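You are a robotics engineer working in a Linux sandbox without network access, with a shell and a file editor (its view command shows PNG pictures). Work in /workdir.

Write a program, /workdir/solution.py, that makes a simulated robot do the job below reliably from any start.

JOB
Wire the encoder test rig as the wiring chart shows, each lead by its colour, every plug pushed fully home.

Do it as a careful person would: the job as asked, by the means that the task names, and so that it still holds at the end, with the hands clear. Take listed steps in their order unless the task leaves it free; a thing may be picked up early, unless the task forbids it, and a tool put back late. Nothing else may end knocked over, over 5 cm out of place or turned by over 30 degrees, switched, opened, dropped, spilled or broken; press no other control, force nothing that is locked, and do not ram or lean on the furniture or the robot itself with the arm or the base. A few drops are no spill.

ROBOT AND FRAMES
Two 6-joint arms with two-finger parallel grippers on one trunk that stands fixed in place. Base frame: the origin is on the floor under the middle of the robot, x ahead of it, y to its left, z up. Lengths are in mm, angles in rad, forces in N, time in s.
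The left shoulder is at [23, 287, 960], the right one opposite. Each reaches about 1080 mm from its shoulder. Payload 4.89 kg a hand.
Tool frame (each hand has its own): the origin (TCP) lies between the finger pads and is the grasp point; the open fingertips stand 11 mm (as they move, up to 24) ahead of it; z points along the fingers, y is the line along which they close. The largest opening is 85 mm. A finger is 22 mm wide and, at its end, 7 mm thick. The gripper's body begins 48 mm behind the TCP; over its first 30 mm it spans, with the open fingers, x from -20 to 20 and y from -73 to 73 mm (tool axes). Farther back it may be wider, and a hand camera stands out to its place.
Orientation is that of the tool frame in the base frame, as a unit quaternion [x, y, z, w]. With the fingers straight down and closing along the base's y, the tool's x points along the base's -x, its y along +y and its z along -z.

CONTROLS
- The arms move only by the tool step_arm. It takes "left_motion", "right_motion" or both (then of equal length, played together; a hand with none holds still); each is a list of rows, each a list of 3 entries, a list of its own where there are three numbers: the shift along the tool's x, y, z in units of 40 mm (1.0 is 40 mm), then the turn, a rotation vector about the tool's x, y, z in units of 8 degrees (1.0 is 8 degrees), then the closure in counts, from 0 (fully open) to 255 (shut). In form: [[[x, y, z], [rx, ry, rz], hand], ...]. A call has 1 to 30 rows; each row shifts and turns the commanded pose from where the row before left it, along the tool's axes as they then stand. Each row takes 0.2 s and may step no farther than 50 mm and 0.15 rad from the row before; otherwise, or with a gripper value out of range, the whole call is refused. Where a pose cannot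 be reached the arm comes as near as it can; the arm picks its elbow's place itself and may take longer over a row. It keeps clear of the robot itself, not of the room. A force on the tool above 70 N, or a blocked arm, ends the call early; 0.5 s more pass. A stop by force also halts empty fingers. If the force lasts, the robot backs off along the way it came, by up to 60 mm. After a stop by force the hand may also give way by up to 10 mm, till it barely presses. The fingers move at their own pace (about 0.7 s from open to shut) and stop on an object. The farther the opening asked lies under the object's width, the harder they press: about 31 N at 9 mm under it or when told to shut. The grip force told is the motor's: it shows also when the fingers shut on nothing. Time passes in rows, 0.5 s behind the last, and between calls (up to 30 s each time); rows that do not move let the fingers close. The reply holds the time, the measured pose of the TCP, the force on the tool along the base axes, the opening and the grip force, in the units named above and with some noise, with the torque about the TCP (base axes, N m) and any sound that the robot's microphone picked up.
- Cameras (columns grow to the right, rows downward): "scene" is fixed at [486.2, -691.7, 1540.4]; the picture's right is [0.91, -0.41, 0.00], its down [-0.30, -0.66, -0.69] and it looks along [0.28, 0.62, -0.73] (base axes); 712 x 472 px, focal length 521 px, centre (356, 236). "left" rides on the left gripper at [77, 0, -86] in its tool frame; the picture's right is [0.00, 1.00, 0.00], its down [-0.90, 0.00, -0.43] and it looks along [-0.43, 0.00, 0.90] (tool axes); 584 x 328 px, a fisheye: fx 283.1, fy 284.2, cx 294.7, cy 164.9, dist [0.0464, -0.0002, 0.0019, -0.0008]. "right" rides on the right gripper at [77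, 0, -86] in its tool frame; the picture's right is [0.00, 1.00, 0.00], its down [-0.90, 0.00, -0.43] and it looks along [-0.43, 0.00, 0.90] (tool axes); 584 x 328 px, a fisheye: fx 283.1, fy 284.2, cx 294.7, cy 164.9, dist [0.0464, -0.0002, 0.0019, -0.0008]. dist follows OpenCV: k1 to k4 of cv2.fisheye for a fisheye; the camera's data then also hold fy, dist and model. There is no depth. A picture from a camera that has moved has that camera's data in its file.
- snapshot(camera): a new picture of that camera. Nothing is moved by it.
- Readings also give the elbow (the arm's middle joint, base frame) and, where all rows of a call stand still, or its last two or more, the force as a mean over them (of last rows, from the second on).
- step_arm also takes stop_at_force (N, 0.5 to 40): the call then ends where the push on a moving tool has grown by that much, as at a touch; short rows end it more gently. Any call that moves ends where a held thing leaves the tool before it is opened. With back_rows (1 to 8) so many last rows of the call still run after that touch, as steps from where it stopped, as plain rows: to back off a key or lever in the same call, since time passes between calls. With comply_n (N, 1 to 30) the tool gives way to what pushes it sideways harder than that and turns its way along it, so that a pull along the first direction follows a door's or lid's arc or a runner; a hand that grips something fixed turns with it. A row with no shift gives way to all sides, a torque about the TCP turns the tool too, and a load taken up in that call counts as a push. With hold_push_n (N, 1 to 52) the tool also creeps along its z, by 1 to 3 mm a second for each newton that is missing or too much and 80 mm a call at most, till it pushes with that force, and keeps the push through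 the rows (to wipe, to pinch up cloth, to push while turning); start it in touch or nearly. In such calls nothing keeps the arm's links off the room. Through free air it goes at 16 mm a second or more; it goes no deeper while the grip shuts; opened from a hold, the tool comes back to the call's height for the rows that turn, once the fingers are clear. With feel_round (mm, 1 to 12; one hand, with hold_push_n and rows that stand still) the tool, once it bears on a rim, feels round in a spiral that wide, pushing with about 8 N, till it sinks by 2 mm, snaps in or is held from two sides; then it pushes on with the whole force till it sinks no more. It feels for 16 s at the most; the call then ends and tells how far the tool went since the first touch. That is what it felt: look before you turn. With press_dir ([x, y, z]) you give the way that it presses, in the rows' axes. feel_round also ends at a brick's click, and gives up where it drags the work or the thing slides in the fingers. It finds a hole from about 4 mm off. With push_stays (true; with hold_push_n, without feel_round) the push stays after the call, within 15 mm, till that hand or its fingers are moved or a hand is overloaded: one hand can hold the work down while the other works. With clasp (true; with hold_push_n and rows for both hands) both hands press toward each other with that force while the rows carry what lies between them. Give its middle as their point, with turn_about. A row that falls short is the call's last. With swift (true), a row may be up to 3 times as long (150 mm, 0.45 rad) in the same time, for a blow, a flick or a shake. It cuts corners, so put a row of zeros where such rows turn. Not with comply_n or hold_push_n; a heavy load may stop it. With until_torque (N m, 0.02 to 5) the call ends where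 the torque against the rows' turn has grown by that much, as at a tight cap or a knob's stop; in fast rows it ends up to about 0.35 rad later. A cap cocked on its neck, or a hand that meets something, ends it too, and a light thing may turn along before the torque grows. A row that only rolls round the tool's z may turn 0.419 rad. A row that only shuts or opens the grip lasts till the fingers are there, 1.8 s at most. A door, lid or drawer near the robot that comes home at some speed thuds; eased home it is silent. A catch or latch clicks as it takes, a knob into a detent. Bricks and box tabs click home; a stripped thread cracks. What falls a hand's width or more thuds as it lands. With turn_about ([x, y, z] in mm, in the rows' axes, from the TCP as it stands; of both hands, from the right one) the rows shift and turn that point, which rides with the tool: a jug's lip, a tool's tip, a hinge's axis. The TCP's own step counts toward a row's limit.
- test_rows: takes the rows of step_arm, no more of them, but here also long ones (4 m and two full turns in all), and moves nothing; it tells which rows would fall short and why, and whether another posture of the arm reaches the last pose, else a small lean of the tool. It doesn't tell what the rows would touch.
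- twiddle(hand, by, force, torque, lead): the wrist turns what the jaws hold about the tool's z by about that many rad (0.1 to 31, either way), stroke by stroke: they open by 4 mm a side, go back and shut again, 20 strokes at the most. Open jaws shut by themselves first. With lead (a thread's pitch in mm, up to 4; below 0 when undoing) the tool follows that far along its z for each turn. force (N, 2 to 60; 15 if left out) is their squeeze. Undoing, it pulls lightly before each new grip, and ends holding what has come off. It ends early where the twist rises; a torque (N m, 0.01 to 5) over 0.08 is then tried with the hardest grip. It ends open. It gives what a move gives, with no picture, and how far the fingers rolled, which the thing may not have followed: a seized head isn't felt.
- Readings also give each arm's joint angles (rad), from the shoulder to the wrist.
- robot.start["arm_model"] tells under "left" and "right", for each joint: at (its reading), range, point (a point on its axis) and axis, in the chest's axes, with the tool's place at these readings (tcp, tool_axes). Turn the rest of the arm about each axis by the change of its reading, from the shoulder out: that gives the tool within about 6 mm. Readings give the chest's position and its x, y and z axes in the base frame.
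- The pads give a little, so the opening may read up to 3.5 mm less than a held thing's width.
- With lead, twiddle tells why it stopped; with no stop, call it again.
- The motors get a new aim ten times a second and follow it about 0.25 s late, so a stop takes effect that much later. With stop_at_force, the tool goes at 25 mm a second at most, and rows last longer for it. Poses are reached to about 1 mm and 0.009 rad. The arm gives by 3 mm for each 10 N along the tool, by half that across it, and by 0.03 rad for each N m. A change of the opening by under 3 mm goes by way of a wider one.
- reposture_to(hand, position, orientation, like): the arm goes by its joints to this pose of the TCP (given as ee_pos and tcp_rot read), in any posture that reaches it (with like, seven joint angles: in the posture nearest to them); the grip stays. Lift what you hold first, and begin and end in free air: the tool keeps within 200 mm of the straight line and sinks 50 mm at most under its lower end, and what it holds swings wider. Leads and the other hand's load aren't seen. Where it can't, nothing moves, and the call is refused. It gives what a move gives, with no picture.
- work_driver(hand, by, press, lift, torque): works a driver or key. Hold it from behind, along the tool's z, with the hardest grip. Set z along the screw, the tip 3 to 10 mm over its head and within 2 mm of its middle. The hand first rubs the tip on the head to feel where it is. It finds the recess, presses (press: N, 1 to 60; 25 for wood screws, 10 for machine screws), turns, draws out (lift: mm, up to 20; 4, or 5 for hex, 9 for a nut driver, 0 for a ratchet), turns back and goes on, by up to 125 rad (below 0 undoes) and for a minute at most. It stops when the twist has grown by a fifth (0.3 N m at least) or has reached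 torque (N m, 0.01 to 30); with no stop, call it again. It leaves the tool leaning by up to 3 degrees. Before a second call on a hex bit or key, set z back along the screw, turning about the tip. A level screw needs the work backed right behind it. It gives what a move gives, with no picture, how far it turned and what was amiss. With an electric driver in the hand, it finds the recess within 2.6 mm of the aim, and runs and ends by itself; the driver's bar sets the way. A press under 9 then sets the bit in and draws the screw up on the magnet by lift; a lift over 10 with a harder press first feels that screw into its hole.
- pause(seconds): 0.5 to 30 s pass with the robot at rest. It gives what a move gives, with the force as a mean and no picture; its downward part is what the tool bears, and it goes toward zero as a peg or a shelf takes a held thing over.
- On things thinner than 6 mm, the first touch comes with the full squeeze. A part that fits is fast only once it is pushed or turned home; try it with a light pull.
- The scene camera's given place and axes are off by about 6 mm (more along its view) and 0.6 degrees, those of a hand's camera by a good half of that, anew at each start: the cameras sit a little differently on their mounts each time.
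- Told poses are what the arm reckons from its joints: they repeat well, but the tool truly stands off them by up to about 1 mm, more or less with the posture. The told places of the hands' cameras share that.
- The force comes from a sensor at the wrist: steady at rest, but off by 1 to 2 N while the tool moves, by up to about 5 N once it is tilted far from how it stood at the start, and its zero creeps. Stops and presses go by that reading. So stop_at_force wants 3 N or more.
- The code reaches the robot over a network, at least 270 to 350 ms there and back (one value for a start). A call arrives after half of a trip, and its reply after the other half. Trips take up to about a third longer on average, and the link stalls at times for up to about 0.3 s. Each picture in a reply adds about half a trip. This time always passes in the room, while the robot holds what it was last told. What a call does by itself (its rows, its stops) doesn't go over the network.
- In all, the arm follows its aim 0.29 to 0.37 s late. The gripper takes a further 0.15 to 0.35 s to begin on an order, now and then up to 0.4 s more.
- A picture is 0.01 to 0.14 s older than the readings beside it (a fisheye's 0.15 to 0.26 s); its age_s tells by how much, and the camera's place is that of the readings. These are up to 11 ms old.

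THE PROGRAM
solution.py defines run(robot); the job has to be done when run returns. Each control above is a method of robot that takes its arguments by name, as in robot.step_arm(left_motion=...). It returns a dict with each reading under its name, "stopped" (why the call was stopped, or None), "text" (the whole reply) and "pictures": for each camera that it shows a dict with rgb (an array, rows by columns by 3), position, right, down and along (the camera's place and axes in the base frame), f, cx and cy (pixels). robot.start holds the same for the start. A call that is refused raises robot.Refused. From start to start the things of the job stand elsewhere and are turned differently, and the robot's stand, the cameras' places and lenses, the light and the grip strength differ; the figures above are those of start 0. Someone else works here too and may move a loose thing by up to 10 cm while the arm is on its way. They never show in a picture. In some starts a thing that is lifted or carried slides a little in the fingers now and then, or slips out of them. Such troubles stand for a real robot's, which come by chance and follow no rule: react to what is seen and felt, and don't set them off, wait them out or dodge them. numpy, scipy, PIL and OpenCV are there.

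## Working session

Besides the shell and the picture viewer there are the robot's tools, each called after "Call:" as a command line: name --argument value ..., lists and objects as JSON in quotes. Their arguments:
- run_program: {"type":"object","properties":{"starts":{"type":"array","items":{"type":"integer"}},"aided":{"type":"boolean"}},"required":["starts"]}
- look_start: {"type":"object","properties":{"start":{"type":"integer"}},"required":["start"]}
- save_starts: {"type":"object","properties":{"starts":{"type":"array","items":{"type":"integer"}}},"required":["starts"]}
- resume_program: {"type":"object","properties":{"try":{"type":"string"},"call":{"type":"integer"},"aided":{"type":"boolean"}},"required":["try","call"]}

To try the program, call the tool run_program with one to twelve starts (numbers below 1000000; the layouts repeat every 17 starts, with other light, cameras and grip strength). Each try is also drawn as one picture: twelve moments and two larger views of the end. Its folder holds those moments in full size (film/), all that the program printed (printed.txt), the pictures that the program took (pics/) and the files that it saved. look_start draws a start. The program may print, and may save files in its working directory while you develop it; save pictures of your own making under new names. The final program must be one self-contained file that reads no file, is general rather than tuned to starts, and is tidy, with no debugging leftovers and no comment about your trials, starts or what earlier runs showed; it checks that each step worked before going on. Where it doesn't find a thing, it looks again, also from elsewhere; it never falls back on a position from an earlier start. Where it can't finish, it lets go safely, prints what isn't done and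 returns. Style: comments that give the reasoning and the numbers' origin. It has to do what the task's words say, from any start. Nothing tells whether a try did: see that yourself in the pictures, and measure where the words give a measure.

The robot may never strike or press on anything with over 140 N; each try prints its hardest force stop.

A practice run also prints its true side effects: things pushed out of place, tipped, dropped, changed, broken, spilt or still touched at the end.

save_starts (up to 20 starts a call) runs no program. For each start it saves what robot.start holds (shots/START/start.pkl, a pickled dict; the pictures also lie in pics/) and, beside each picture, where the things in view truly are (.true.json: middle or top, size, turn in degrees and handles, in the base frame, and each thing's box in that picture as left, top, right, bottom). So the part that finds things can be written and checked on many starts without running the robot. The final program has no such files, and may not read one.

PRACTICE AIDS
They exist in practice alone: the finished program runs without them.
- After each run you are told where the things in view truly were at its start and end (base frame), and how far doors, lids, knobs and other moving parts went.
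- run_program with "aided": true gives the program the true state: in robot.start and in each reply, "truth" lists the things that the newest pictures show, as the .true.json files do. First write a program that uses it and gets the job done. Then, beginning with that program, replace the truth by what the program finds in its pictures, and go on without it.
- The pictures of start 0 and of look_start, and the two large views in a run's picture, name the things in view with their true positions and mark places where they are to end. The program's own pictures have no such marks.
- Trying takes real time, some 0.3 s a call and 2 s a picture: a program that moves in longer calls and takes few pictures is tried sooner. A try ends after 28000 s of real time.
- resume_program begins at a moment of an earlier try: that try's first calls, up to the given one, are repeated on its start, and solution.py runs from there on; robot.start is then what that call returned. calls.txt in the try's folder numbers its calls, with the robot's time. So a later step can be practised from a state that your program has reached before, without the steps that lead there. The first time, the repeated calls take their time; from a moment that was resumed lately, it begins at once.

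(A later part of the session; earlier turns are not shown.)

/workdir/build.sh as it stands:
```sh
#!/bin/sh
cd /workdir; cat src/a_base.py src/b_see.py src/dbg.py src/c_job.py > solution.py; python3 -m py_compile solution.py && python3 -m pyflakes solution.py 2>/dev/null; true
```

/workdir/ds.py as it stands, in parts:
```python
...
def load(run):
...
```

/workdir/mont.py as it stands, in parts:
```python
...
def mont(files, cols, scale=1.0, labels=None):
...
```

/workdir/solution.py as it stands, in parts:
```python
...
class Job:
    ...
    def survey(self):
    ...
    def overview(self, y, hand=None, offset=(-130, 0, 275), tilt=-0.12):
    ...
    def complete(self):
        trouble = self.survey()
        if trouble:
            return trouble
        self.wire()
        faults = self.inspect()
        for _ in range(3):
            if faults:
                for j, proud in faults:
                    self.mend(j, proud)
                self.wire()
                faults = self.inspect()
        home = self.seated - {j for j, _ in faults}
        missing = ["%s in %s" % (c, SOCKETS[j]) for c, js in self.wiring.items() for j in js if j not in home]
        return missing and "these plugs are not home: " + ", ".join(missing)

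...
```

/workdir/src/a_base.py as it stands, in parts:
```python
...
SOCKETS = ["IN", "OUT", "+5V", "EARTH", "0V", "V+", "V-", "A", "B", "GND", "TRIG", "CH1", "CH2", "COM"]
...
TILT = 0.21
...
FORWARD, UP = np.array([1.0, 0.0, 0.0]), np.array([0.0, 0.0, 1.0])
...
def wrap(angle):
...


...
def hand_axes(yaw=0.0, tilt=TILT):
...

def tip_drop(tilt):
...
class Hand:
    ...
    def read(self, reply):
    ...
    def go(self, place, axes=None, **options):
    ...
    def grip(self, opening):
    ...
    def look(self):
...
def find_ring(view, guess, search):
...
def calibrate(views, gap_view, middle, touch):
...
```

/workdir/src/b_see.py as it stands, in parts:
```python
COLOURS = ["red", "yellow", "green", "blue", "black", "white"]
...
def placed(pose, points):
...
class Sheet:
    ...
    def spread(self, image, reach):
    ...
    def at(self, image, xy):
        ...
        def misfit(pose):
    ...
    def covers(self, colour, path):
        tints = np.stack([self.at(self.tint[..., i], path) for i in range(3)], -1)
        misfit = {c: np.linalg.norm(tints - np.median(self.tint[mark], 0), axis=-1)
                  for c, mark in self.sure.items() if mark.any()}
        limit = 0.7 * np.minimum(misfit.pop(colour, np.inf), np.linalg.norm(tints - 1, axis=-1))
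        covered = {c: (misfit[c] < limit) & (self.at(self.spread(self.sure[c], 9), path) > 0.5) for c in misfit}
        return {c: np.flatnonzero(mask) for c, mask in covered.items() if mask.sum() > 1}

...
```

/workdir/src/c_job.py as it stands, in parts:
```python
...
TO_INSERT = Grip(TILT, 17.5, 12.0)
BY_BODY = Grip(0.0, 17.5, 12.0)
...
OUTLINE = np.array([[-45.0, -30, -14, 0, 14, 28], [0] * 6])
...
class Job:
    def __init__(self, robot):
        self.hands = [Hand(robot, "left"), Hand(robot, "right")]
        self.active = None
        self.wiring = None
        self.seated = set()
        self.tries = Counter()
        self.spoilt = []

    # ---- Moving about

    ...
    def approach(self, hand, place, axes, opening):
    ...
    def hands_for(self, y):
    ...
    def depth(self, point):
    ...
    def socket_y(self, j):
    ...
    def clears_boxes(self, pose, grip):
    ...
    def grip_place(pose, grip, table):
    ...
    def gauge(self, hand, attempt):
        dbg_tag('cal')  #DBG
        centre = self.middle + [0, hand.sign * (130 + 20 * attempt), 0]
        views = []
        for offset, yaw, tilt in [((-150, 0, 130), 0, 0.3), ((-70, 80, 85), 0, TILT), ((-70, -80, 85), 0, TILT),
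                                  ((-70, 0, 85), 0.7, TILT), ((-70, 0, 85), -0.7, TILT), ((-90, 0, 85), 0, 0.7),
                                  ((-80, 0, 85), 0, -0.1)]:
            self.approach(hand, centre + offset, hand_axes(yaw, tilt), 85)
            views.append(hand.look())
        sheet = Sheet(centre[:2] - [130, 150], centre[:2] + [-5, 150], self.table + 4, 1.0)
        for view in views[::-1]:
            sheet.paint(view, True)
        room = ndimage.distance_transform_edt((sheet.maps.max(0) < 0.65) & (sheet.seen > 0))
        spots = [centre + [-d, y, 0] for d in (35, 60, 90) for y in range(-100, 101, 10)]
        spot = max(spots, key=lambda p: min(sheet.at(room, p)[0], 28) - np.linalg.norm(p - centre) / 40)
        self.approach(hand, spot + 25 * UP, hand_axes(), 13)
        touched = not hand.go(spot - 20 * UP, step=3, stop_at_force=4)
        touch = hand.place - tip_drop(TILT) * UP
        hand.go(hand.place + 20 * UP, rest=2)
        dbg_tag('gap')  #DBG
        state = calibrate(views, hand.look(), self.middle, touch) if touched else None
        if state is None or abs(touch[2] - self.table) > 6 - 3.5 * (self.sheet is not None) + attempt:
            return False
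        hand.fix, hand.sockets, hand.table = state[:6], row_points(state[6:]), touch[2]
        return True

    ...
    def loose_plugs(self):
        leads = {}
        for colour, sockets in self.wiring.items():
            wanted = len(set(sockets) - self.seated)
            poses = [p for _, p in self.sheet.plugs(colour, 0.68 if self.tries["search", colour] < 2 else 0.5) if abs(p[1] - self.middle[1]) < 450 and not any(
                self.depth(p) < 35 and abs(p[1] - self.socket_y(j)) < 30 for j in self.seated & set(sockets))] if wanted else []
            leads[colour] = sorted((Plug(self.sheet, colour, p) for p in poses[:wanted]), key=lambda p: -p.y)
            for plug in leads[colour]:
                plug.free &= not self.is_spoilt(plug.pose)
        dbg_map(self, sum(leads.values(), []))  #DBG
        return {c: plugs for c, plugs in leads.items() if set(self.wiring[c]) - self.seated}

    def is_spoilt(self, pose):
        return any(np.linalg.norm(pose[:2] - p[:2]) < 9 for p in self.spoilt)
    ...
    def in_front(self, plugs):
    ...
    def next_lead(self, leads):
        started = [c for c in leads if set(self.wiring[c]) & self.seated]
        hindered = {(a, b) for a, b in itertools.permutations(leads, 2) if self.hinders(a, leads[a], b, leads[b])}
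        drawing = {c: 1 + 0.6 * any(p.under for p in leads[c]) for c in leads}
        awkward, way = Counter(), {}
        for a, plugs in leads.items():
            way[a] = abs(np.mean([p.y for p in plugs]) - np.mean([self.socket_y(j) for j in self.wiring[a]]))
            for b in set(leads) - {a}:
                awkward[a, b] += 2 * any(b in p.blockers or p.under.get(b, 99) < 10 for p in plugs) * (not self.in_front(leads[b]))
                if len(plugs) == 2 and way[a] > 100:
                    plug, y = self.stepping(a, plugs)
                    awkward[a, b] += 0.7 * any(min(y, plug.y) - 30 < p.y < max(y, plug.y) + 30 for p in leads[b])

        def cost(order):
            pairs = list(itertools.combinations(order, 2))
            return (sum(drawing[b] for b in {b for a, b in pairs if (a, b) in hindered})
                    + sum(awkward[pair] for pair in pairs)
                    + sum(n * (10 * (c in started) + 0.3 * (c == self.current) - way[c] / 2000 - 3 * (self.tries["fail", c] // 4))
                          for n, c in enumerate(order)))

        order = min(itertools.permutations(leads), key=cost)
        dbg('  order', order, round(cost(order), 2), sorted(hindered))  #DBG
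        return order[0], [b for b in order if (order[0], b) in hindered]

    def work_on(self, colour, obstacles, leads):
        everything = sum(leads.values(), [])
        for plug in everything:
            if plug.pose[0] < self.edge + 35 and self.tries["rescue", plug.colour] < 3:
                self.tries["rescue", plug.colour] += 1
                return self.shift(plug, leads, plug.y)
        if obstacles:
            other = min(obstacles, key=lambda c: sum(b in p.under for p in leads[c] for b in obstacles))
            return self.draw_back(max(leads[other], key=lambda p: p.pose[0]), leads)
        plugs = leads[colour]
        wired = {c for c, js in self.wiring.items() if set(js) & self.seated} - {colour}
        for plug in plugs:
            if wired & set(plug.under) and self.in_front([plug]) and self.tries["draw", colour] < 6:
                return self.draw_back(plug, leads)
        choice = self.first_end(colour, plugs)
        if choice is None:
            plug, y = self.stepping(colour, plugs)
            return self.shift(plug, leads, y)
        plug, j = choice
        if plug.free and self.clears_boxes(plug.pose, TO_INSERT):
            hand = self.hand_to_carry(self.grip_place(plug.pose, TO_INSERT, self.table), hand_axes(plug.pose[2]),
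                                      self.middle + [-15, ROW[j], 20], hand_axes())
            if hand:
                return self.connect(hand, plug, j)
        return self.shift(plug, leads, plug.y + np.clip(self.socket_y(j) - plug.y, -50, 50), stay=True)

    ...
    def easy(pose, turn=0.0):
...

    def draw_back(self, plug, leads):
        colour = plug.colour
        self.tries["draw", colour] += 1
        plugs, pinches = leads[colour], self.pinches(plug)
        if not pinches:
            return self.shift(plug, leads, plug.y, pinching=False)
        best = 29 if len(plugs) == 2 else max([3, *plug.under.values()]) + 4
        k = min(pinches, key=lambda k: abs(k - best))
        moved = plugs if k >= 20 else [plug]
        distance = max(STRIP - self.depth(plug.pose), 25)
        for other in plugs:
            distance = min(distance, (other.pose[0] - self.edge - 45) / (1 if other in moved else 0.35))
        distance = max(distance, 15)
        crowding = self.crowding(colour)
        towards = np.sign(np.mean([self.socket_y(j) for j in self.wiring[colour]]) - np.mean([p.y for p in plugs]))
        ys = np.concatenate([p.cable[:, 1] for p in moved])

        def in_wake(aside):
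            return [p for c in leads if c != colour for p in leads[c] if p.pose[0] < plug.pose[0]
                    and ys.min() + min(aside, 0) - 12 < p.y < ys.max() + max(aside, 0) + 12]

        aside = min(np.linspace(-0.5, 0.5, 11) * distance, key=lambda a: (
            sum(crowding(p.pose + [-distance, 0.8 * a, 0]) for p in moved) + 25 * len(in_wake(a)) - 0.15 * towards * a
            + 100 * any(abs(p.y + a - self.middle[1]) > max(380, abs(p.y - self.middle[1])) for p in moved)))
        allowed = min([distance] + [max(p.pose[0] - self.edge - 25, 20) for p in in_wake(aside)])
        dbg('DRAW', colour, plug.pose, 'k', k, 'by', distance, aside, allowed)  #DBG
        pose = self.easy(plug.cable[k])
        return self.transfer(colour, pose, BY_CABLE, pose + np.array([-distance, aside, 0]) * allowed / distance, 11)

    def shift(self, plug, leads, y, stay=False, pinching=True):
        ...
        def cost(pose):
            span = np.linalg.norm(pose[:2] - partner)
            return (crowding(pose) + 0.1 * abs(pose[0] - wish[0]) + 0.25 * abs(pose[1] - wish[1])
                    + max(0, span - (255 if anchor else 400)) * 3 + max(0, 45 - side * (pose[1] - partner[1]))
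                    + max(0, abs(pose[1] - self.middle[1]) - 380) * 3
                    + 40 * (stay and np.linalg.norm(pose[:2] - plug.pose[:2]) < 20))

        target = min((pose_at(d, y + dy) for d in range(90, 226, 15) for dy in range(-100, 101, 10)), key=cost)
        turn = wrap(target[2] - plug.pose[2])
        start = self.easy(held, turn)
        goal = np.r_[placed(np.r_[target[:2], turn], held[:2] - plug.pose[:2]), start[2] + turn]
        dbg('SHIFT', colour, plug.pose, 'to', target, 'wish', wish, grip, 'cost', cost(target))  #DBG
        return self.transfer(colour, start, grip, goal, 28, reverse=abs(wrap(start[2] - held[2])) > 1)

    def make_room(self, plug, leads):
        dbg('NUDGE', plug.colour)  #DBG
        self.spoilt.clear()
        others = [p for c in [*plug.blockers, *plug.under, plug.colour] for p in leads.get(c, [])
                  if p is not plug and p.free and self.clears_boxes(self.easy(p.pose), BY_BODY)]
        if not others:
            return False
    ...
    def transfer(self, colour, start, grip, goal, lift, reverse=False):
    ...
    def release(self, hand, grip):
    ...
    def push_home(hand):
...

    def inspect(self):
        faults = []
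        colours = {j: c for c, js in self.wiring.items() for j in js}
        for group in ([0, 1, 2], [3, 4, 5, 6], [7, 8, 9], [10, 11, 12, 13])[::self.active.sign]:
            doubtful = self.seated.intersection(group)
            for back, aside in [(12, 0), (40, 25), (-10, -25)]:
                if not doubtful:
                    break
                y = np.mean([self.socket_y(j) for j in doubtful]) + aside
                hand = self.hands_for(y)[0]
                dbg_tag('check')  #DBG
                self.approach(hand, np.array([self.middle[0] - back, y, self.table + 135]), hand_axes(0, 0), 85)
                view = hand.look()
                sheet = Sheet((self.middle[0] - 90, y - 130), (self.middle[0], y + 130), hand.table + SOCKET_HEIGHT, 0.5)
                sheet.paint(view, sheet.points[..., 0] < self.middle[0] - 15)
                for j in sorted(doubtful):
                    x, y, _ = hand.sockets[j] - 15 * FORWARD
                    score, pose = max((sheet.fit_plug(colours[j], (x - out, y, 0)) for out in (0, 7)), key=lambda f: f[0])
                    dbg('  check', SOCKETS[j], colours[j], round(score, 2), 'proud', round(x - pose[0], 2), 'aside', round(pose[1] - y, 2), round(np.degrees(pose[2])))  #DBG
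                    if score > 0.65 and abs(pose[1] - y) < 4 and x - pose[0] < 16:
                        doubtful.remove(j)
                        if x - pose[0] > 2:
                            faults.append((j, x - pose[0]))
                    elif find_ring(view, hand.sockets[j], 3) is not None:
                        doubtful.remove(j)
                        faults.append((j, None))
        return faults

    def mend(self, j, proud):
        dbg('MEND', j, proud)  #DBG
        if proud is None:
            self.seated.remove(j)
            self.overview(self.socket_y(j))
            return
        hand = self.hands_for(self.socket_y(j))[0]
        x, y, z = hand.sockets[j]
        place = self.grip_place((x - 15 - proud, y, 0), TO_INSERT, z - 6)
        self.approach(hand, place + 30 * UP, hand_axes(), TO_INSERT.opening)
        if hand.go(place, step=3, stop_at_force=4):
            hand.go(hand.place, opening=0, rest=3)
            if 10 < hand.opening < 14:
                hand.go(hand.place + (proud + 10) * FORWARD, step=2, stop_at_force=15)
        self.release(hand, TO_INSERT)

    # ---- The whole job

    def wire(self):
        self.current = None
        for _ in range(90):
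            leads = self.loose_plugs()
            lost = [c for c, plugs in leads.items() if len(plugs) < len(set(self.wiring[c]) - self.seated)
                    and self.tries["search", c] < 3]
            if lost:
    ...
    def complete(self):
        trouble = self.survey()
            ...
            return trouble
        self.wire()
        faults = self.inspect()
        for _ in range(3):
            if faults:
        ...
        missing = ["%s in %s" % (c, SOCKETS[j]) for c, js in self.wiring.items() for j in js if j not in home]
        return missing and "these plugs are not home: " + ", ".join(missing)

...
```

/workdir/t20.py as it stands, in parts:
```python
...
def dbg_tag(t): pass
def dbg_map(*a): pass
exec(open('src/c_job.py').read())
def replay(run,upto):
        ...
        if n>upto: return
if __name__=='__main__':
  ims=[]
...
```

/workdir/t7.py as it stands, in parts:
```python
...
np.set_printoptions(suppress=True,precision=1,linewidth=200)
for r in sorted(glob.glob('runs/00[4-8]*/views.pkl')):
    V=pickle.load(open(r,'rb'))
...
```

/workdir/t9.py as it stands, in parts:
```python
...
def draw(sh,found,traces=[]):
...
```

View /workdir/v/a.png

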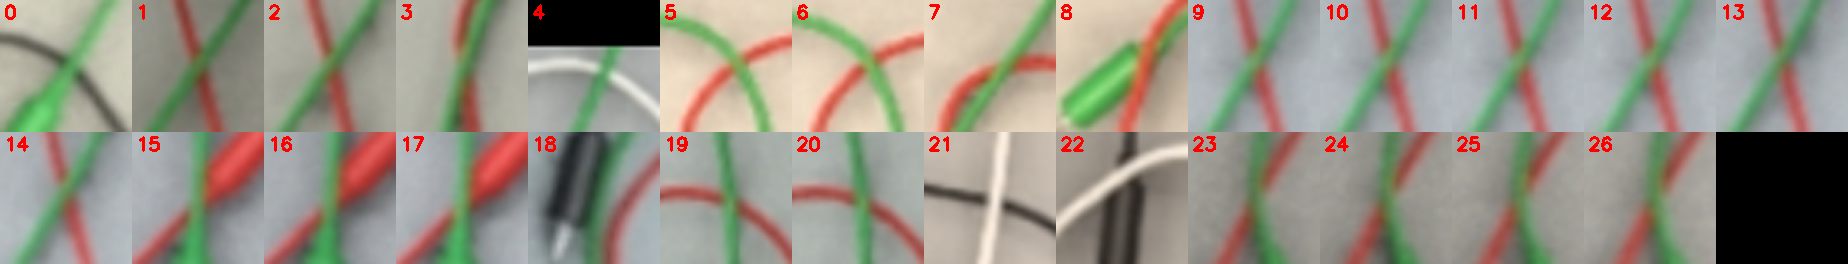

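```bash
cd /workdir && python3 - <<'E'
p='src/b_see.py'; s=open(p).read()
s=s.replace("limit = 0.7 * np.minimum(misfit.pop(colour, np.inf), np.linalg.norm(tints - 1, axis=-1))","limit = np.minimum(0.75 * misfit.pop(colour, np.inf), 1.5 * np.linalg.norm(tints - 1, axis=-1))")
open(p,'w').write(s)

p='src/c_job.py'; s=open(p).read()
def rep(a,b):
    global s
    assert s.count(a)==1,(a,s.count(a))
    s=s.replace(a,b)
# gauge
a=s.index("        spot = max(spots, key="); b=s.index("        hand.fix, hand.sockets, hand.table = state")
s=s[:a]+"""        touches = []
        for _ in range(2):
            spot = max(spots, key=lambda p: min(sheet.at(room, p)[0], 28) - np.linalg.norm(p - centre) / 40)
            spots = [p for p in spots if np.linalg.norm(p - spot) > 24]
            self.approach(hand, spot + 25 * UP, hand_axes(), 13)
            if not hand.go(spot - 25 * UP, step=3, stop_at_force=4):
                touches.append(hand.place - tip_drop(TILT) * UP)
            hand.go(hand.place + 20 * UP, rest=2)
        if not touches:
            return False
        touch = min(touches, key=lambda p: p[2])
        dbg('touches', touches)  #DBG
        dbg_tag('gap')  #DBG
        state = calibrate(views, hand.look(), self.middle, touch)
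        if state is None:
            return False
"""+s[b:]
# winding
rep("""                plug.free &= not self.is_spoilt(plug.pose)
""","""                plug.free &= not self.is_spoilt(plug.pose)
                if wanted == 1 and abs(plug.pose[2]) > 1.7:
                    leaving = plug.cable[-1, 2] + wrap(np.pi - plug.cable[-1, 2])
                    plug.pose[2] -= leaving + (np.pi if sockets[0] in self.seated else -np.pi)
""")
rep("        if plug.free and self.clears_boxes(plug.pose, TO_INSERT):","        if plug.free and abs(plug.pose[2]) < 2.6 and self.clears_boxes(plug.pose, TO_INSERT):")
# order
rep("""                awkward[a, b] += 2 * any(b in p.blockers or p.under.get(b, 99) < 10 for p in plugs) * (not self.in_front(leads[b]))
""","""                awkward[a, b] += 2 * any(b in p.blockers for p in plugs) * (not self.in_front(leads[b]))
                awkward[a, b] += 2.5 * any(b in p.under for p in plugs)
""")
rep("""        if obstacles:
            other = min(""","""        hook = self.find_hook([colour] + obstacles, leads)
        if hook and self.tries["unhook"] < 8:
            self.tries["unhook"] += 1
            return self.unhook(*hook)
        if obstacles:
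            other = min(""")
rep("""    def draw_back(self, plug, leads):""","""    def find_hook(self, colours, leads):
        hooks = []
        for plug, other in itertools.permutations(sum(leads.values(), []), 2):
            if (plug.colour in other.covered and any(other.colour in p.under for p in leads[plug.colour])
                    and {plug.colour, other.colour} & set(colours)
                    and plug.free and self.clears_boxes(self.easy(plug.pose), BY_BODY)):
                pivot = min([len(plug.path) - 1] + [steps[0] for steps in plug.covered.values()])
                below = other.covered[plug.colour]
                gaps = np.linalg.norm(plug.path[:max(pivot - 15, 1), None] - other.path[below], axis=-1)
                for i, k in np.argwhere(gaps < 3)[:1]:
                    own, strand = (p.path[max(n - 15, 0)] - p.path[min(n + 20, len(p.path) - 1)]
                                   for p, n in ((plug, i), (other, below[k])))
                    side = np.sign(own @ strand) * np.sign(own[0] * strand[1] - own[1] * strand[0])
                    hooks.append((pivot + i / 10 + 50 * (other.colour not in plug.under), plug, other.colour, pivot, side))
        return min(hooks, key=lambda h: h[0])[1:] if hooks else None

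    def unhook(self, plug, other, pivot, side):
        crowding, strand = self.crowding(plug.colour), self.sheet.spread(self.sheet.sure[other], 5)
        arm = np.vstack([placed(plug.pose, OUTLINE), plug.path[:max(pivot - 30, 0)]]) - plug.path[pivot]

        def pose_at(angle):
            return np.r_[placed(np.r_[plug.path[pivot], angle], plug.pose[:2] - plug.path[pivot]), plug.pose[2] + angle]

        def cost(angle):
            crossed = self.sheet.at(strand, placed(np.r_[plug.path[pivot], angle], arm.T)).clip(0, 0.25).sum()
            return 20 * crossed + crowding(pose_at(angle)) + 15 * abs(angle) + 3 * max(0, 50 - self.depth(pose_at(angle)))

        angle = min(side * np.arange(0.2, 1.3, 0.05), key=cost)
        dbg('UNHOOK', plug.colour, plug.pose, 'from', other, 'pivot', pivot, 'angle', round(angle, 2), 'cost', cost(angle))  #DBG
        return self.carry(plug, BY_BODY, plug.pose, pose_at(angle))

    def draw_back(self, plug, leads):""")
rep("""        turn = wrap(target[2] - plug.pose[2])
        start = self.easy(held, turn)
        goal = np.r_[placed(np.r_[target[:2], turn], held[:2] - plug.pose[:2]), start[2] + turn]
        dbg('SHIFT', colour, plug.pose, 'to', target, 'wish', wish, grip, 'cost', cost(target))  #DBG
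        return self.transfer(colour, start, grip, goal, 28, reverse=abs(wrap(start[2] - held[2])) > 1)
""","""        dbg('SHIFT', colour, plug.pose, 'to', target, 'wish', wish, grip, 'cost', cost(target))  #DBG
        return self.carry(plug, grip, held, target)

    def carry(self, plug, grip, held, target):
        turn = np.clip(target[2] - plug.pose[2], -1.5, 1.5)
        start = self.easy(held, turn)
        goal = np.r_[placed(np.r_[target[:2], turn], held[:2] - plug.pose[:2]), start[2] + turn]
        return self.transfer(plug.colour, start, grip, goal, 28, reverse=abs(wrap(start[2] - held[2])) > 1)
""")
rep("""    def mend(self, j, proud):""","""    def press(self, j, force=15):
        hand = self.hands_for(self.socket_y(j))[0]
        x, y, z = hand.sockets[j]
        home = self.grip_place((x - 15 - 22.5, y, 0), TO_INSERT, z - 9)
        self.approach(hand, home + [-7, 0, 30], hand_axes(), TO_INSERT.opening)
        hand.go(home - 7 * FORWARD, hand_axes(), step=3, stop_at_force=4)
        hand.grip(8.5)
        met = not hand.go(home + 12 * FORWARD, step=2, stop_at_force=force)
        proud = home[0] - hand.place[0]
        dbg('  press', SOCKETS[j], hand.side, force, met, 'proud', round(proud, 2), 'z', round(hand.place[2] - home[2], 2), hand.opening, hand.heard)  #DBG
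        hand.go(hand.place - 5 * FORWARD, rest=0)
        self.release(hand, TO_INSERT)
        return proud if met else None

    def mend(self, j, proud):""")
rep("""        self.wire()
        faults = self.inspect()
        for _ in range(3):""","""        self.seated = set(sum(self.wiring.values(), []))  #DBG
        for force in (4, 15, 4):  #DBG
            for j in sorted(self.seated): self.press(j, force)  #DBG
        return  #DBG
        self.wire()
        faults = self.inspect()
        for _ in range(3):""")
open(p,'w').write(s)
E
./build.sh; tail -5 runs/013_start5106/calls.txt; cat > t23.py <<'E'
exec(open('t20.py').read().split("if __name__")[0])
W={'red': [0, 2], 'yellow': [1, 5], 'green': [7, 11], 'blue': [8, 12], 'black': [4, 6], 'white': [9, 13]}
dbg=print
ims=[]
for a in sys.argv[1:]:
    run,m=a.split(':'); m=int(m)
    for n,job in replay(run,m):
        if n<m: continue
        job.wiring=W; job.seated=set(); job.tries=Counter(); job.spoilt=[]; job.current=None
        leads={c:p for c,p in job.loose_plugs().items() if p}
        hook=job.find_hook(COLOURS,leads); print(a,[(p.colour,p.under) for ps in leads.values() for p in ps if p.under]); job.next_lead(leads)
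        if hook:
            T=[]; job.carry=lambda plug,grip,held,target:T.append(target)
            job.unhook(*hook); im=draw(job.sheet,[('t',0,T[0]),('s',0,hook[0].pose)])[:300,:1080]; y=int(T[0][1]-job.sheet.low[1]); ims.append(im[:,max(y-200,0):y+200])
cv2.imwrite('v/a.png',mont(ims,4,1))
E
python3 t23.py runs/013_start5103:5 runs/012_start3403:5 runs/012_start3405:1 runs/013_start5114:4 runs/013_start5114:6 runs/013_start5116:4 runs/012_start3416:4 runs/013_start5106:4 runs/013_start5102:5 runs/011_start3400:3 runs/013_start5109:6 | cut -c1-250
```

```text
499 1068.1 s step_arm
500 1071.7 s step_arm
501 1072.1 s snapshot
502 1075.9 s step_arm
503 1080.1 s step_arm
runs/013_start5103:5 [('green', {'black': 14}), ('black', {'green': 31}), ('black', {'green': 13})]
  order ('black', 'white', 'green', 'blue', 'yellow') 4.0 [('black', 'green'), ('blue', 'black'), ('blue', 'green'), ('blue', 'white'), ('green', 'black'), ('green', 'white'), ('white', 'black'), ('white', 'green')]
UNHOOK black [ 816.   -153.5    -0.02] from green pivot 158 angle 0.55 cost 8.249999999999998
runs/012_start3403:5 [('green', {'black': 14}), ('black', {'green': 31}), ('black', {'green': 13})]
  order ('black', 'white', 'green', 'blue', 'yellow') 3.99 [('black', 'green'), ('blue', 'black'), ('blue', 'green'), ('blue', 'white'), ('green', 'black'), ('green', 'white'), ('white', 'black'), ('white', 'green')]
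UNHOOK black [ 816.6  -153.97   -0.  ] from green pivot 158 angle 0.55 cost 8.249999999999998
runs/012_start3405:1 [('red', {'green': 28}), ('green', {'red': 16})]
  order ('red', 'black', 'white', 'green', 'yellow', 'blue') 4.48 [('black', 'green'), ('blue', 'black'), ('blue', 'white'), ('green', 'black'), ('green', 'red'), ('green', 'white'), ('red', 'green'), ('red', 'yellow'), ('white', 'black'), ('yellow',
UNHOOK red [830.6   51.38   0.02] from green pivot 144 angle -0.65 cost 9.749999999999998
runs/013_start5114:4 [('red', {'green': 13}), ('green', {'red': 28})]
  order ('white', 'green', 'yellow', 'red', 'black', 'blue') 4.36 [('black', 'green'), ('blue', 'white'), ('green', 'red'), ('green', 'white'), ('red', 'green'), ('red', 'yellow'), ('yellow', 'green'), ('yellow', 'red')]
UNHOOK green [731.82 121.41  -0.52] from red pivot 141 angle 0.6 cost 9.041802222452715
runs/013_start5114:6 [('red', {'green': 12}), ('green', {'red': 17})]
  order ('white', 'red', 'black', 'green', 'yellow', 'blue') 3.47 [('black', 'green'), ('blue', 'white'), ('green', 'red'), ('green', 'white'), ('red', 'green'), ('yellow', 'green'), ('yellow', 'red')]
UNHOOK green [733.12 125.39  -0.79] from red pivot 85 angle 0.85 cost 12.749999999999998
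runs/013_start5116:4 [('red', {'green': 31}), ('red', {'green': 10}), ('green', {'red': 31}), ('black', {'green': 33}), ('black', {'green': 15})]
  order ('white', 'green', 'black', 'yellow', 'red', 'blue') 5.24 [('black', 'green'), ('black', 'red'), ('blue', 'white'), ('green', 'black'), ('green', 'red'), ('green', 'white'), ('red', 'green'), ('red', 'yellow'), ('yellow', 'black'), ('yellow',
UNHOOK green [650.    86.4   -0.57] from red pivot 155 angle 0.6 cost 8.999999999999998
runs/012_start3416:4 [('red', {'green': 31}), ('red', {'green': 10}), ('green', {'red': 30}), ('black', {'green': 33}), ('black', {'green': 14})]
  order ('white', 'green', 'black', 'yellow', 'red', 'blue') 5.24 [('black', 'green'), ('black', 'red'), ('blue', 'white'), ('green', 'black'), ('green', 'red'), ('green', 'white'), ('red', 'green'), ('red', 'yellow'), ('yellow', 'black'), ('yellow',
UNHOOK green [651.56  87.69  -0.57] from red pivot 153 angle 0.6 cost 8.999999999999998
runs/013_start5106:4 [('green', {'red': 23})]
  order ('white', 'red', 'green', 'yellow', 'black', 'blue') 1.28 [('black', 'green'), ('black', 'red'), ('blue', 'white'), ('green', 'red'), ('green', 'white'), ('red', 'yellow'), ('yellow', 'green'), ('yellow', 'red')]
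runs/013_start5102:5 [('red', {'green': 23})]
  order ('white', 'green', 'red', 'black', 'blue', 'yellow') 1.31 [('black', 'green'), ('black', 'red'), ('blue', 'white'), ('green', 'white'), ('red', 'green'), ('red', 'yellow'), ('yellow', 'green'), ('yellow', 'red')]
runs/011_start3400:3 [('green', {'red': 35})]
  order ('white', 'red', 'green', 'black', 'yellow', 'blue') 1.33 [('black', 'green'), ('black', 'red'), ('blue', 'white'), ('green', 'red'), ('green', 'white'), ('red', 'yellow'), ('yellow', 'green'), ('yellow', 'red')]
runs/013_start5109:6 [('black', {'white': 24})]
  order ('red', 'white', 'green', 'black', 'blue', 'yellow') 0.75 [('black', 'green'), ('black', 'white'), ('blue', 'black'), ('green', 'black'), ('white', 'black'), ('yellow', 'green'), ('yellow', 'red')]
```

View /workdir/v/a.png

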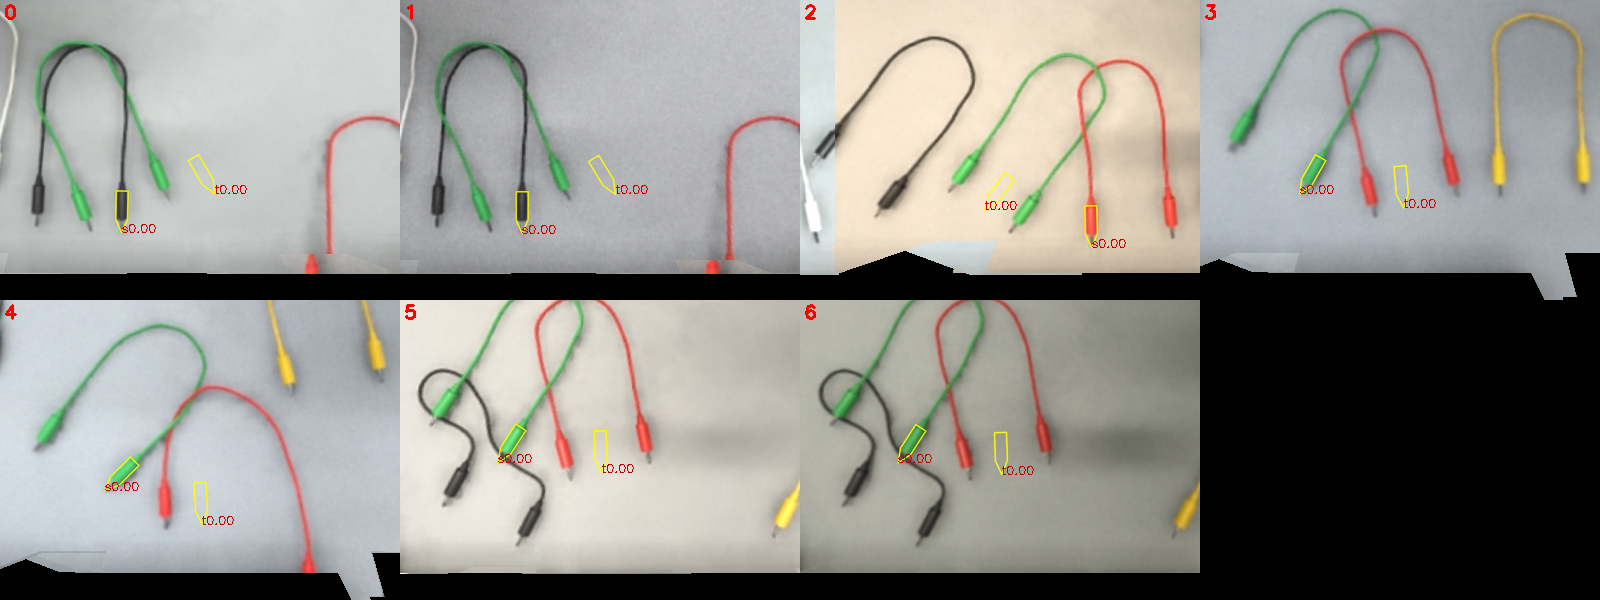

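Call:
resume_program --try "013_start5106" --call 503

```text
start 5106: the program ran to its end; ended at 1105 s after 14 calls; force stops 0; side effects: none; picture: runs/014_start5106/film.png
truly, at the start (base frame, mm): yellow test lead middle [705.0, 195.0, 742.0]; yellow test plug middle [797.0, 249.0, 746.0], turned -83.0 degrees; yellow test plug middle [808.0, 166.0, 746.0], turned -83.0 degrees; red test lead middle [643.0, 63.0, 744.0]; red test plug middle [732.0, 124.0, 746.0], turned -77.0 degrees; red test plug middle [746.0, 44.0, 746.0], turned -81.0 degrees; green test lead middle [714.0, 51.0, 742.0]; green test plug middle [821.0, 62.0, 746.0], turned -107.0 degrees; green test plug middle [796.0, -19.0, 746.0], turned -106.0 degrees; black test lead middle [708.0, -118.0, 742.0]; black test plug middle [799.0, -62.0, 746.0], turned -81.0 degrees; black test plug middle [812.0, -145.0, 746.0], turned -81.0 degrees; white test lead middle [736.0, -226.0, 742.0]; white test plug middle [837.0, -190.0, 746.0], turned -93.0 degrees; white test plug middle [832.0, -274.0, 746.0], turned -93.0 degrees; blue test lead middle [756.0, -423.0, 742.0]
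truly, at the end (base frame, mm): yellow test lead middle [791.0, 108.0, 755.0]; yellow test plug middle [878.0, 204.0, 772.0], turned -90.0 degrees; yellow test plug middle [878.0, 11.0, 772.0], turned -90.0 degrees; red test lead middle [783.0, 194.0, 756.0]; red test plug middle [878.0, 254.0, 772.0], turned -90.0 degrees; red test plug middle [878.0, 140.0, 772.0], turned -90.0 degrees; green test lead middle [790.0, -140.0, 757.0]; green test plug middle [878.0, -61.0, 772.0], turned -90.0 degrees; green test plug middle [879.0, -227.0, 772.0], turned -91.0 degrees; black test lead middle [795.0, 47.0, 770.0]; black test plug middle [876.0, -25.0, 772.0], turned -90.0 degrees; black test plug middle [878.0, 68.0, 772.0], turned 90.0 degrees; white test lead middle [788.0, -217.0, 755.0]; white test plug middle [879.0, -133.0, 772.0], turned -90.0 degrees; white test plug middle [879.0, -300.0, 772.0], turned -90.0 degrees; blue test lead middle [787.0, -181.0, 757.0]
Not done: the instruments were not found
```

```bash
cd /workdir && cat > inject.py <<'E'
# debug: make solution.py skip the survey, taking the calibration of an earlier try
import sys,pickle,numpy as np
V=pickle.load(open(sys.argv[1]+'/views.pkl','rb')); seated=sys.argv[2]
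d={v['side']:(v['fix'].tolist(),v['sockets'].tolist(),float(v['table'])) for v in V if v['sockets'] is not None}
s=open('solution.py').read()
s=s.replace("        trouble = self.survey()\n",f"""        trouble = None
        for h in self.hands:
            f, s, t = {d}[h.side]
            h.fix, h.sockets, h.table = np.array(f), np.array(s), t
        self.middle, self.table, self.sheet = h.sockets.mean(0), h.table, None
        self.wiring = dict(red=[0, 2], yellow=[1, 5], green=[7, 11], blue=[8, 12], black=[4, 6], white=[9, 13])
        self.seated = set({seated})
        for h in self.hands: self.overview(self.middle[1] + h.sign * 200, h)
""")
open('solution.py','w').write(s)
E
./build.sh && python3 inject.py runs/013_start5106 "[]"
```

```text
(no output)
```

Call:
resume_program --try "013_start5106" --call 503

```text
start 5106: the program ran to its end; ended at 1675 s after 296 calls; force stops 0; side effects: none; picture: runs/015_start5106/film.png
truly, at the start (base frame, mm): yellow test lead middle [705.0, 195.0, 742.0]; yellow test plug middle [797.0, 249.0, 746.0], turned -83.0 degrees; yellow test plug middle [808.0, 166.0, 746.0], turned -83.0 degrees; red test lead middle [643.0, 63.0, 744.0]; red test plug middle [732.0, 124.0, 746.0], turned -77.0 degrees; red test plug middle [746.0, 44.0, 746.0], turned -81.0 degrees; green test lead middle [714.0, 51.0, 742.0]; green test plug middle [821.0, 62.0, 746.0], turned -107.0 degrees; green test plug middle [796.0, -19.0, 746.0], turned -106.0 degrees; black test lead middle [708.0, -118.0, 742.0]; black test plug middle [799.0, -62.0, 746.0], turned -81.0 degrees; black test plug middle [812.0, -145.0, 746.0], turned -81.0 degrees; white test lead middle [736.0, -226.0, 742.0]; white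 test plug middle [837.0, -190.0, 746.0], turned -93.0 degrees; white test plug middle [832.0, -274.0, 746.0], turned -93.0 degrees; blue test lead middle [756.0, -423.0, 742.0]
truly, at the end (base frame, mm): yellow test lead middle [791.0, 109.0, 755.0]; yellow test plug middle [878.0, 204.0, 772.0], turned -89.0 degrees; yellow test plug middle [878.0, 11.0, 772.0], turned -90.0 degrees; red test lead middle [783.0, 194.0, 756.0]; red test plug middle [878.0, 254.0, 772.0], turned -90.0 degrees; red test plug middle [878.0, 140.0, 772.0], turned -90.0 degrees; green test lead middle [790.0, -140.0, 756.0]; green test plug middle [878.0, -61.0, 772.0], turned -90.0 degrees; green test plug middle [879.0, -228.0, 772.0], turned -90.0 degrees; black test lead middle [796.0, 47.0, 770.0]; black test plug middle [878.0, -25.0, 772.0], turned -90.0 degrees; black test plug middle [878.0, 68.0, 772.0], turned 90.0 degrees; white test lead middle [788.0, -217.0, 755.0]; white test plug middle [878.0, -133.0, 772.0], turned -90.0 degrees; white test plug middle [879.0, -300.0, 772.0], turned -90.0 degrees; blue test lead middle [787.0, -180.0, 756.0]
All twelve plugs are home.
```

```bash
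cd /workdir; grep press runs/015*/log.txt; grep -B7 -A3 "press V- . *.*15\|press V- [a-z]* 15" runs/015*/log.txt | cut -c1-200
```

```text
  press IN left 4 True proud -2.07 z -0.0 8.7 
  press OUT left 4 True proud -2.05 z 0.2 8.4 
  press +5V left 4 True proud -2.01 z -0.31 9.1 
  press 0V left 4 True proud -2.08 z -0.24 8.4 
  press V+ left 4 True proud -1.85 z -0.85 8.7 
  press V- left 4 True proud 0.17 z -1.41 8.7 
  press A right 4 True proud -0.95 z 0.05 8.4 
  press B right 4 True proud -1.11 z -0.13 8.7 
  press GND right 4 True proud -1.17 z 0.09 9.1 
  press CH1 right 4 True proud -1.25 z 0.04 8.4 
  press CH2 right 4 True proud -1.41 z -0.64 9.1 
  press COM right 4 True proud -1.07 z 0.38 8.4 
  press IN left 15 True proud -2.67 z -1.4 8.0 
  press OUT left 15 True proud -2.15 z -1.0 8.4 
  press +5V left 15 True proud -2.21 z -0.71 9.1 
  press 0V left 15 True proud -2.48 z -1.24 9.1 
  press V+ left 15 True proud -2.25 z -0.35 9.7 
  press V- left 15 True proud -1.33 z -0.41 9.1 
  press A right 15 True proud -1.25 z 0.65 8.4 
  press B right 15 True proud -1.41 z -0.83 9.1 
  press GND right 15 True proud -1.27 z -0.81 8.4 
  press CH1 right 15 True proud -1.25 z -0.26 8.7 
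  press CH2 right 15 True proud -1.01 z -0.44 10.1 
  press COM right 15 True proud -1.37 z -0.32 8.7 
  press IN left 4 True proud -1.97 z -0.9 8.4 
  press OUT left 4 True proud -1.85 z 0.4 8.7 
  press +5V left 4 True proud -1.91 z -0.31 8.7 
  press 0V left 4 True proud -1.98 z -0.24 10.1 
  press V+ left 4 True proud -1.95 z -0.45 10.1 
  press V- left 4 True proud -1.23 z -0.11 10.1 
  press A right 4 True proud -1.15 z 0.05 9.1 
  press B right 4 True proud -1.11 z 0.47 8.4 
  press GND right 4 True proud -0.97 z 0.09 8.7 
  press CH1 right 4 True proud -1.25 z 0.24 9.7 
  press CH2 right 4 True proud -0.91 z -0.04 9.7 
  press COM right 4 True proud -0.77 z -0.12 9.1 
    go l [842.3  10.6 788.6] err [0. 0. 0.]  F [-0.1, -1.0, 0.1] o 18.4 t 1363.5  
    go l [842.3  10.6 818.6] err [-0.1 -0.1  0.5]  F [-0.7, -0.4, 0.0] o 18.4 t 1364.9  
    go l [842.2  10.5 855. ] err [ 0.   0.7 -0.4]  F [-0.5, -0.7, -0.2] o 18.4 t 1366.2  
    go l [837.7 -25.2 819. ] err [ 0.  -0.6 -0.2] [-4. -0.  2.] F [-0.2, -0.5, 0.2] o 18.4 t 1368.0  
    go l [837.7 -25.2 789. ] err [0.3 0.8 0.9] [-4. -2.  2.] F [-0.5, -0.8, 0.1] o 18.4 t 1371.4  
    go l [838.  -24.4 789.9] err [0. 0. 0.]  F [-0.7, -0.6, 0.2] o 9.1 t 1373.0  
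    go l [856.7 -25.2 789. ] err [-10.7  -0.5  -0.4]  F [-2.4, 0.1, 0.7] o 9.1 t 1375.7 stopped in row 9 (left hand): the force on the tool changed by as much as was asked; the commanded pose now li 
  press V- left 15 True proud -1.33 z -0.41 9.1 
    go l [841.  -25.7 788.6] err [0.3 0.9 0.8]  F [-0.5, -0.9, 0.1] o 9.1 t 1377.0  
    go l [841.3 -24.8 789.4] err [0. 0. 0.]  F [-0.4, -0.9, 0.1] o 19.2 t 1378.6  
    go l [841.3 -24.8 819.4] err [-0.2 -0.1 -0.8]  F [-0.6, -0.8, -0.7] o 19.2 t 1380.0  
```

```bash
cd /workdir && python3 - <<'E'
p='src/c_job.py'; s=open(p).read()
s=s.replace("""        for force in (4, 15, 4):  #DBG
            for j in sorted(self.seated): self.press(j, force)  #DBG
""","""        for j, force in [(5, 4), (6, 4), (6, 15), (6, 4), (6, 15), (6, 4), (6, 22), (6, 4), (6, 30), (6, 4), (5, 4), (0, 4), (0, 25), (0, 4), (13, 4), (13, 25), (13, 4)]:  #DBG
            self.press(j, force)  #DBG
""").replace("hand.grip(8.5)","hand.grip(7.5)")
open(p,'w').write(s)
E
./build.sh && python3 inject.py runs/013_start5106 "[]"
```

```text
(no output)
```

Call:
resume_program --try "013_start5106" --call 503

```text
start 5106: the program ran to its end; ended at 1364 s after 143 calls; force stops 0; side effects: none; picture: runs/016_start5106/film.png
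truly, at the start (base frame, mm): yellow test lead middle [705.0, 195.0, 742.0]; yellow test plug middle [797.0, 249.0, 746.0], turned -83.0 degrees; yellow test plug middle [808.0, 166.0, 746.0], turned -83.0 degrees; red test lead middle [643.0, 63.0, 744.0]; red test plug middle [732.0, 124.0, 746.0], turned -77.0 degrees; red test plug middle [746.0, 44.0, 746.0], turned -81.0 degrees; green test lead middle [714.0, 51.0, 742.0]; green test plug middle [821.0, 62.0, 746.0], turned -107.0 degrees; green test plug middle [796.0, -19.0, 746.0], turned -106.0 degrees; black test lead middle [708.0, -118.0, 742.0]; black test plug middle [799.0, -62.0, 746.0], turned -81.0 degrees; black test plug middle [812.0, -145.0, 746.0], turned -81.0 degrees; white test lead middle [736.0, -226.0, 742.0]; white test plug middle [837.0, -190.0, 746.0], turned -93.0 degrees; white test plug middle [832.0, -274.0, 746.0], turned -93.0 degrees; blue test lead middle [756.0, -423.0, 742.0]
truly, at the end (base frame, mm): yellow test lead middle [792.0, 109.0, 755.0]; yellow test plug middle [878.0, 204.0, 772.0], turned -90.0 degrees; yellow test plug middle [878.0, 11.0, 772.0], turned -90.0 degrees; red test lead middle [782.0, 194.0, 756.0]; red test plug middle [878.0, 254.0, 772.0], turned -89.0 degrees; red test plug middle [878.0, 140.0, 772.0], turned -90.0 degrees; green test lead middle [790.0, -140.0, 757.0]; green test plug middle [878.0, -61.0, 772.0], turned -90.0 degrees; green test plug middle [879.0, -227.0, 772.0], turned -91.0 degrees; black test lead middle [797.0, 47.0, 770.0]; black test plug middle [878.0, -25.0, 772.0], turned -90.0 degrees; black test plug middle [878.0, 68.0, 772.0], turned 90.0 degrees; white test lead middle [788.0, -217.0, 755.0]; white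 test plug middle [879.0, -133.0, 772.0], turned -90.0 degrees; white test plug middle [879.0, -300.0, 772.0], turned -90.0 degrees; blue test lead middle [787.0, -181.0, 757.0]
All twelve plugs are home.
```

```bash
cd /workdir; grep press runs/016*/log.txt
```

```text
  press V+ right 4 True proud -1.14 z -0.39 8.7 
  press V- right 4 True proud 1.01 z 0.63 8.4 
  press V- right 15 True proud -1.09 z -1.07 8.7 
  press V- right 4 True proud -1.09 z -0.27 8.0 
  press V- right 15 True proud -0.99 z -0.87 8.4 
  press V- right 4 True proud -1.19 z -0.07 8.4 
  press V- right 22 True proud -1.39 z -1.67 8.0 
  press V- right 4 True proud -1.09 z -0.57 8.7 
  press V- right 30 True proud -1.69 z -1.37 8.0 
  press V- right 4 True proud -0.99 z -0.77 8.4 
  press V+ right 4 True proud 0.86 z -0.29 7.2 
  press IN left 4 True proud -2.07 z -0.7 8.4 
  press IN left 25 True proud -2.47 z -1.1 7.6 
  press IN left 4 True proud -1.97 z 0.2 8.7 
  press COM right 4 True proud -0.77 z 0.18 8.0 
  press COM right 25 True proud -1.47 z -0.92 7.6 
  press COM right 4 True proud -0.97 z 0.18 8.4 
```

```bash
cd /workdir && python3 - <<'E'
p='src/c_job.py'; s=open(p).read()
a=s.index("    def inspect(self):"); b=s.index("    # ---- The whole job")
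s=s[:a]+'''    def press(self, hand, j):
        x, y, z = hand.sockets[j]
        home = self.grip_place((x - 36, y, 0), TO_INSERT, z - 9)
        self.approach(hand, home + [-8, 0, 30], hand_axes(), TO_INSERT.opening)
        hand.go(home - 8 * FORWARD, hand_axes(), step=3, stop_at_force=6)
        hand.grip(8.5)
        proud = np.inf
        if hand.opening > 11:
            hand.grip(0)
            self.push_home(hand)
        elif not hand.go(home + 13 * FORWARD, step=2, stop_at_force=20):
            proud = home[0] - hand.place[0]
        dbg('  press', SOCKETS[j], hand.side, 'proud', round(proud, 2), 'z', round(hand.place[2] - home[2], 2), hand.opening, hand.heard)  #DBG
        self.release(hand, TO_INSERT)
        return proud

    def is_empty(self, hand, j):
        dbg_tag('empty')  #DBG
        self.approach(hand, hand.sockets[j] + [-70, 0, 85], hand_axes(), 85)
        return find_ring(hand.look(), hand.sockets[j], 4) is not None

    def press_all(self, sockets):
        for j in sorted(sockets)[::self.active.sign]:
            hand = self.hands[bool(self.socket_y(j) < 0)]
            self.felt[j] = hand, self.press(hand, j)
            if self.felt[j][1] == np.inf and self.is_empty(hand, j):
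                dbg('EMPTY', j)  #DBG
                self.seated.remove(j)
                self.overview(self.socket_y(j))

    def is_home(self, j, tolerance):
        hand, proud = self.felt.get(j, (None, np.inf))
        return proud < np.inf and proud - np.median([p for h, p in self.felt.values() if h is hand and p < np.inf]) < tolerance

'''+s[b:]
a=s.index("        self.seated = set(sum(self.wiring.values(), []))  #DBG"); b=s.index("        return missing and")
s=s[:a]+'''        for _ in range(3):
            before = set(self.seated)
            self.wire()
            self.press_all([j for j in self.seated if self.seated - before or not self.is_home(j, 0.7)])
        missing = ["%s in %s" % (c, SOCKETS[j]) for c, js in self.wiring.items() for j in js if not self.is_home(j, 1.3)]
'''+s[b:]
s=s.replace("        self.spoilt = []\n","        self.spoilt = []\n        self.felt = {}\n",1)
open(p,'w').write(s)
E
./build.sh; sed -n '/def wire/,$p' src/c_job.py; cat > summ.sh <<'E'
#!/bin/sh
for d in "$@"; do echo "== $d maps $(ls $d/map* 2>/dev/null | wc -l) unhooks $(grep -c UNHOOK $d/log.txt) draws $(grep -c DRAW $d/log.txt) shifts $(grep -c SHIFT $d/log.txt) connects $(grep -c CONNECT $d/log.txt) depth $(grep -c 'depth ' $d/log.txt) calib $(grep -c calib $d/log.txt) press $(grep '  press' $d/log.txt | awk '{printf "%s%.1f ", substr($3,1,1), $5}')";  grep "FAIL\|REGRIP\|CAUGHT\|BAD\|SEARCH\|NUDGE\|REACH\|EMPTY\|depth.*False\|press.*snap" $d/log.txt | cut -c1-130 | tr -s ' ' | tr '\n' ';'; awk '/  near/ && ($2<0.7 || $0 !~ /\[\]$/) {print}' $d/log.txt | tr -s ' ' | tr '\n' ';'; echo; done
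E
```

```text
    def wire(self):
        self.current = None
        for _ in range(90):
            leads = self.loose_plugs()
            lost = [c for c, plugs in leads.items() if len(plugs) < len(set(self.wiring[c]) - self.seated)
                    and self.tries["search", c] < 3]
            if lost:
                self.search(lost[0])
                continue
            leads = {c: plugs for c, plugs in leads.items() if plugs and self.tries["fail", c] < 12}
            if not leads:
                return
            self.current, obstacles = self.next_lead(leads)
            ys = [p.y for p in leads[self.current]] + [self.socket_y(j) for j in self.wiring[self.current]]
            centre = (min(ys) + max(ys)) / 2
            if abs(centre - self.viewed) < 110:
                if not self.work_on(self.current, obstacles, leads):
                    self.tries["fail", self.current] += 1
                if not set(self.wiring[self.current]) - self.seated:
                    centre = (centre + self.viewed) / 2
            self.overview(centre)

    def complete(self):
        trouble = self.survey()
        if trouble:
            return trouble
        for _ in range(3):
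            before = set(self.seated)
            self.wire()
            self.press_all([j for j in self.seated if self.seated - before or not self.is_home(j, 0.7)])
        missing = ["%s in %s" % (c, SOCKETS[j]) for c, js in self.wiring.items() for j in js if not self.is_home(j, 1.3)]
        return missing and "these plugs are not home: " + ", ".join(missing)

    def finish(self):
        for hand in self.hands:
            if hand.closure == 255:
                hand.go(np.r_[hand.place[:2], self.table + TIP_AHEAD], step=4, rest=0, stop_at_force=4)
                self.release(hand, TO_INSERT)
            self.rest(hand)


def run(robot):
    job = Job(robot)
    try:
        trouble = job.complete()
    except robot.Refused as refusal:
        trouble = "the robot refused a move (%s)" % refusal
    job.finish()
    print("Not done: " + trouble if trouble else "All twelve plugs are home.")
```

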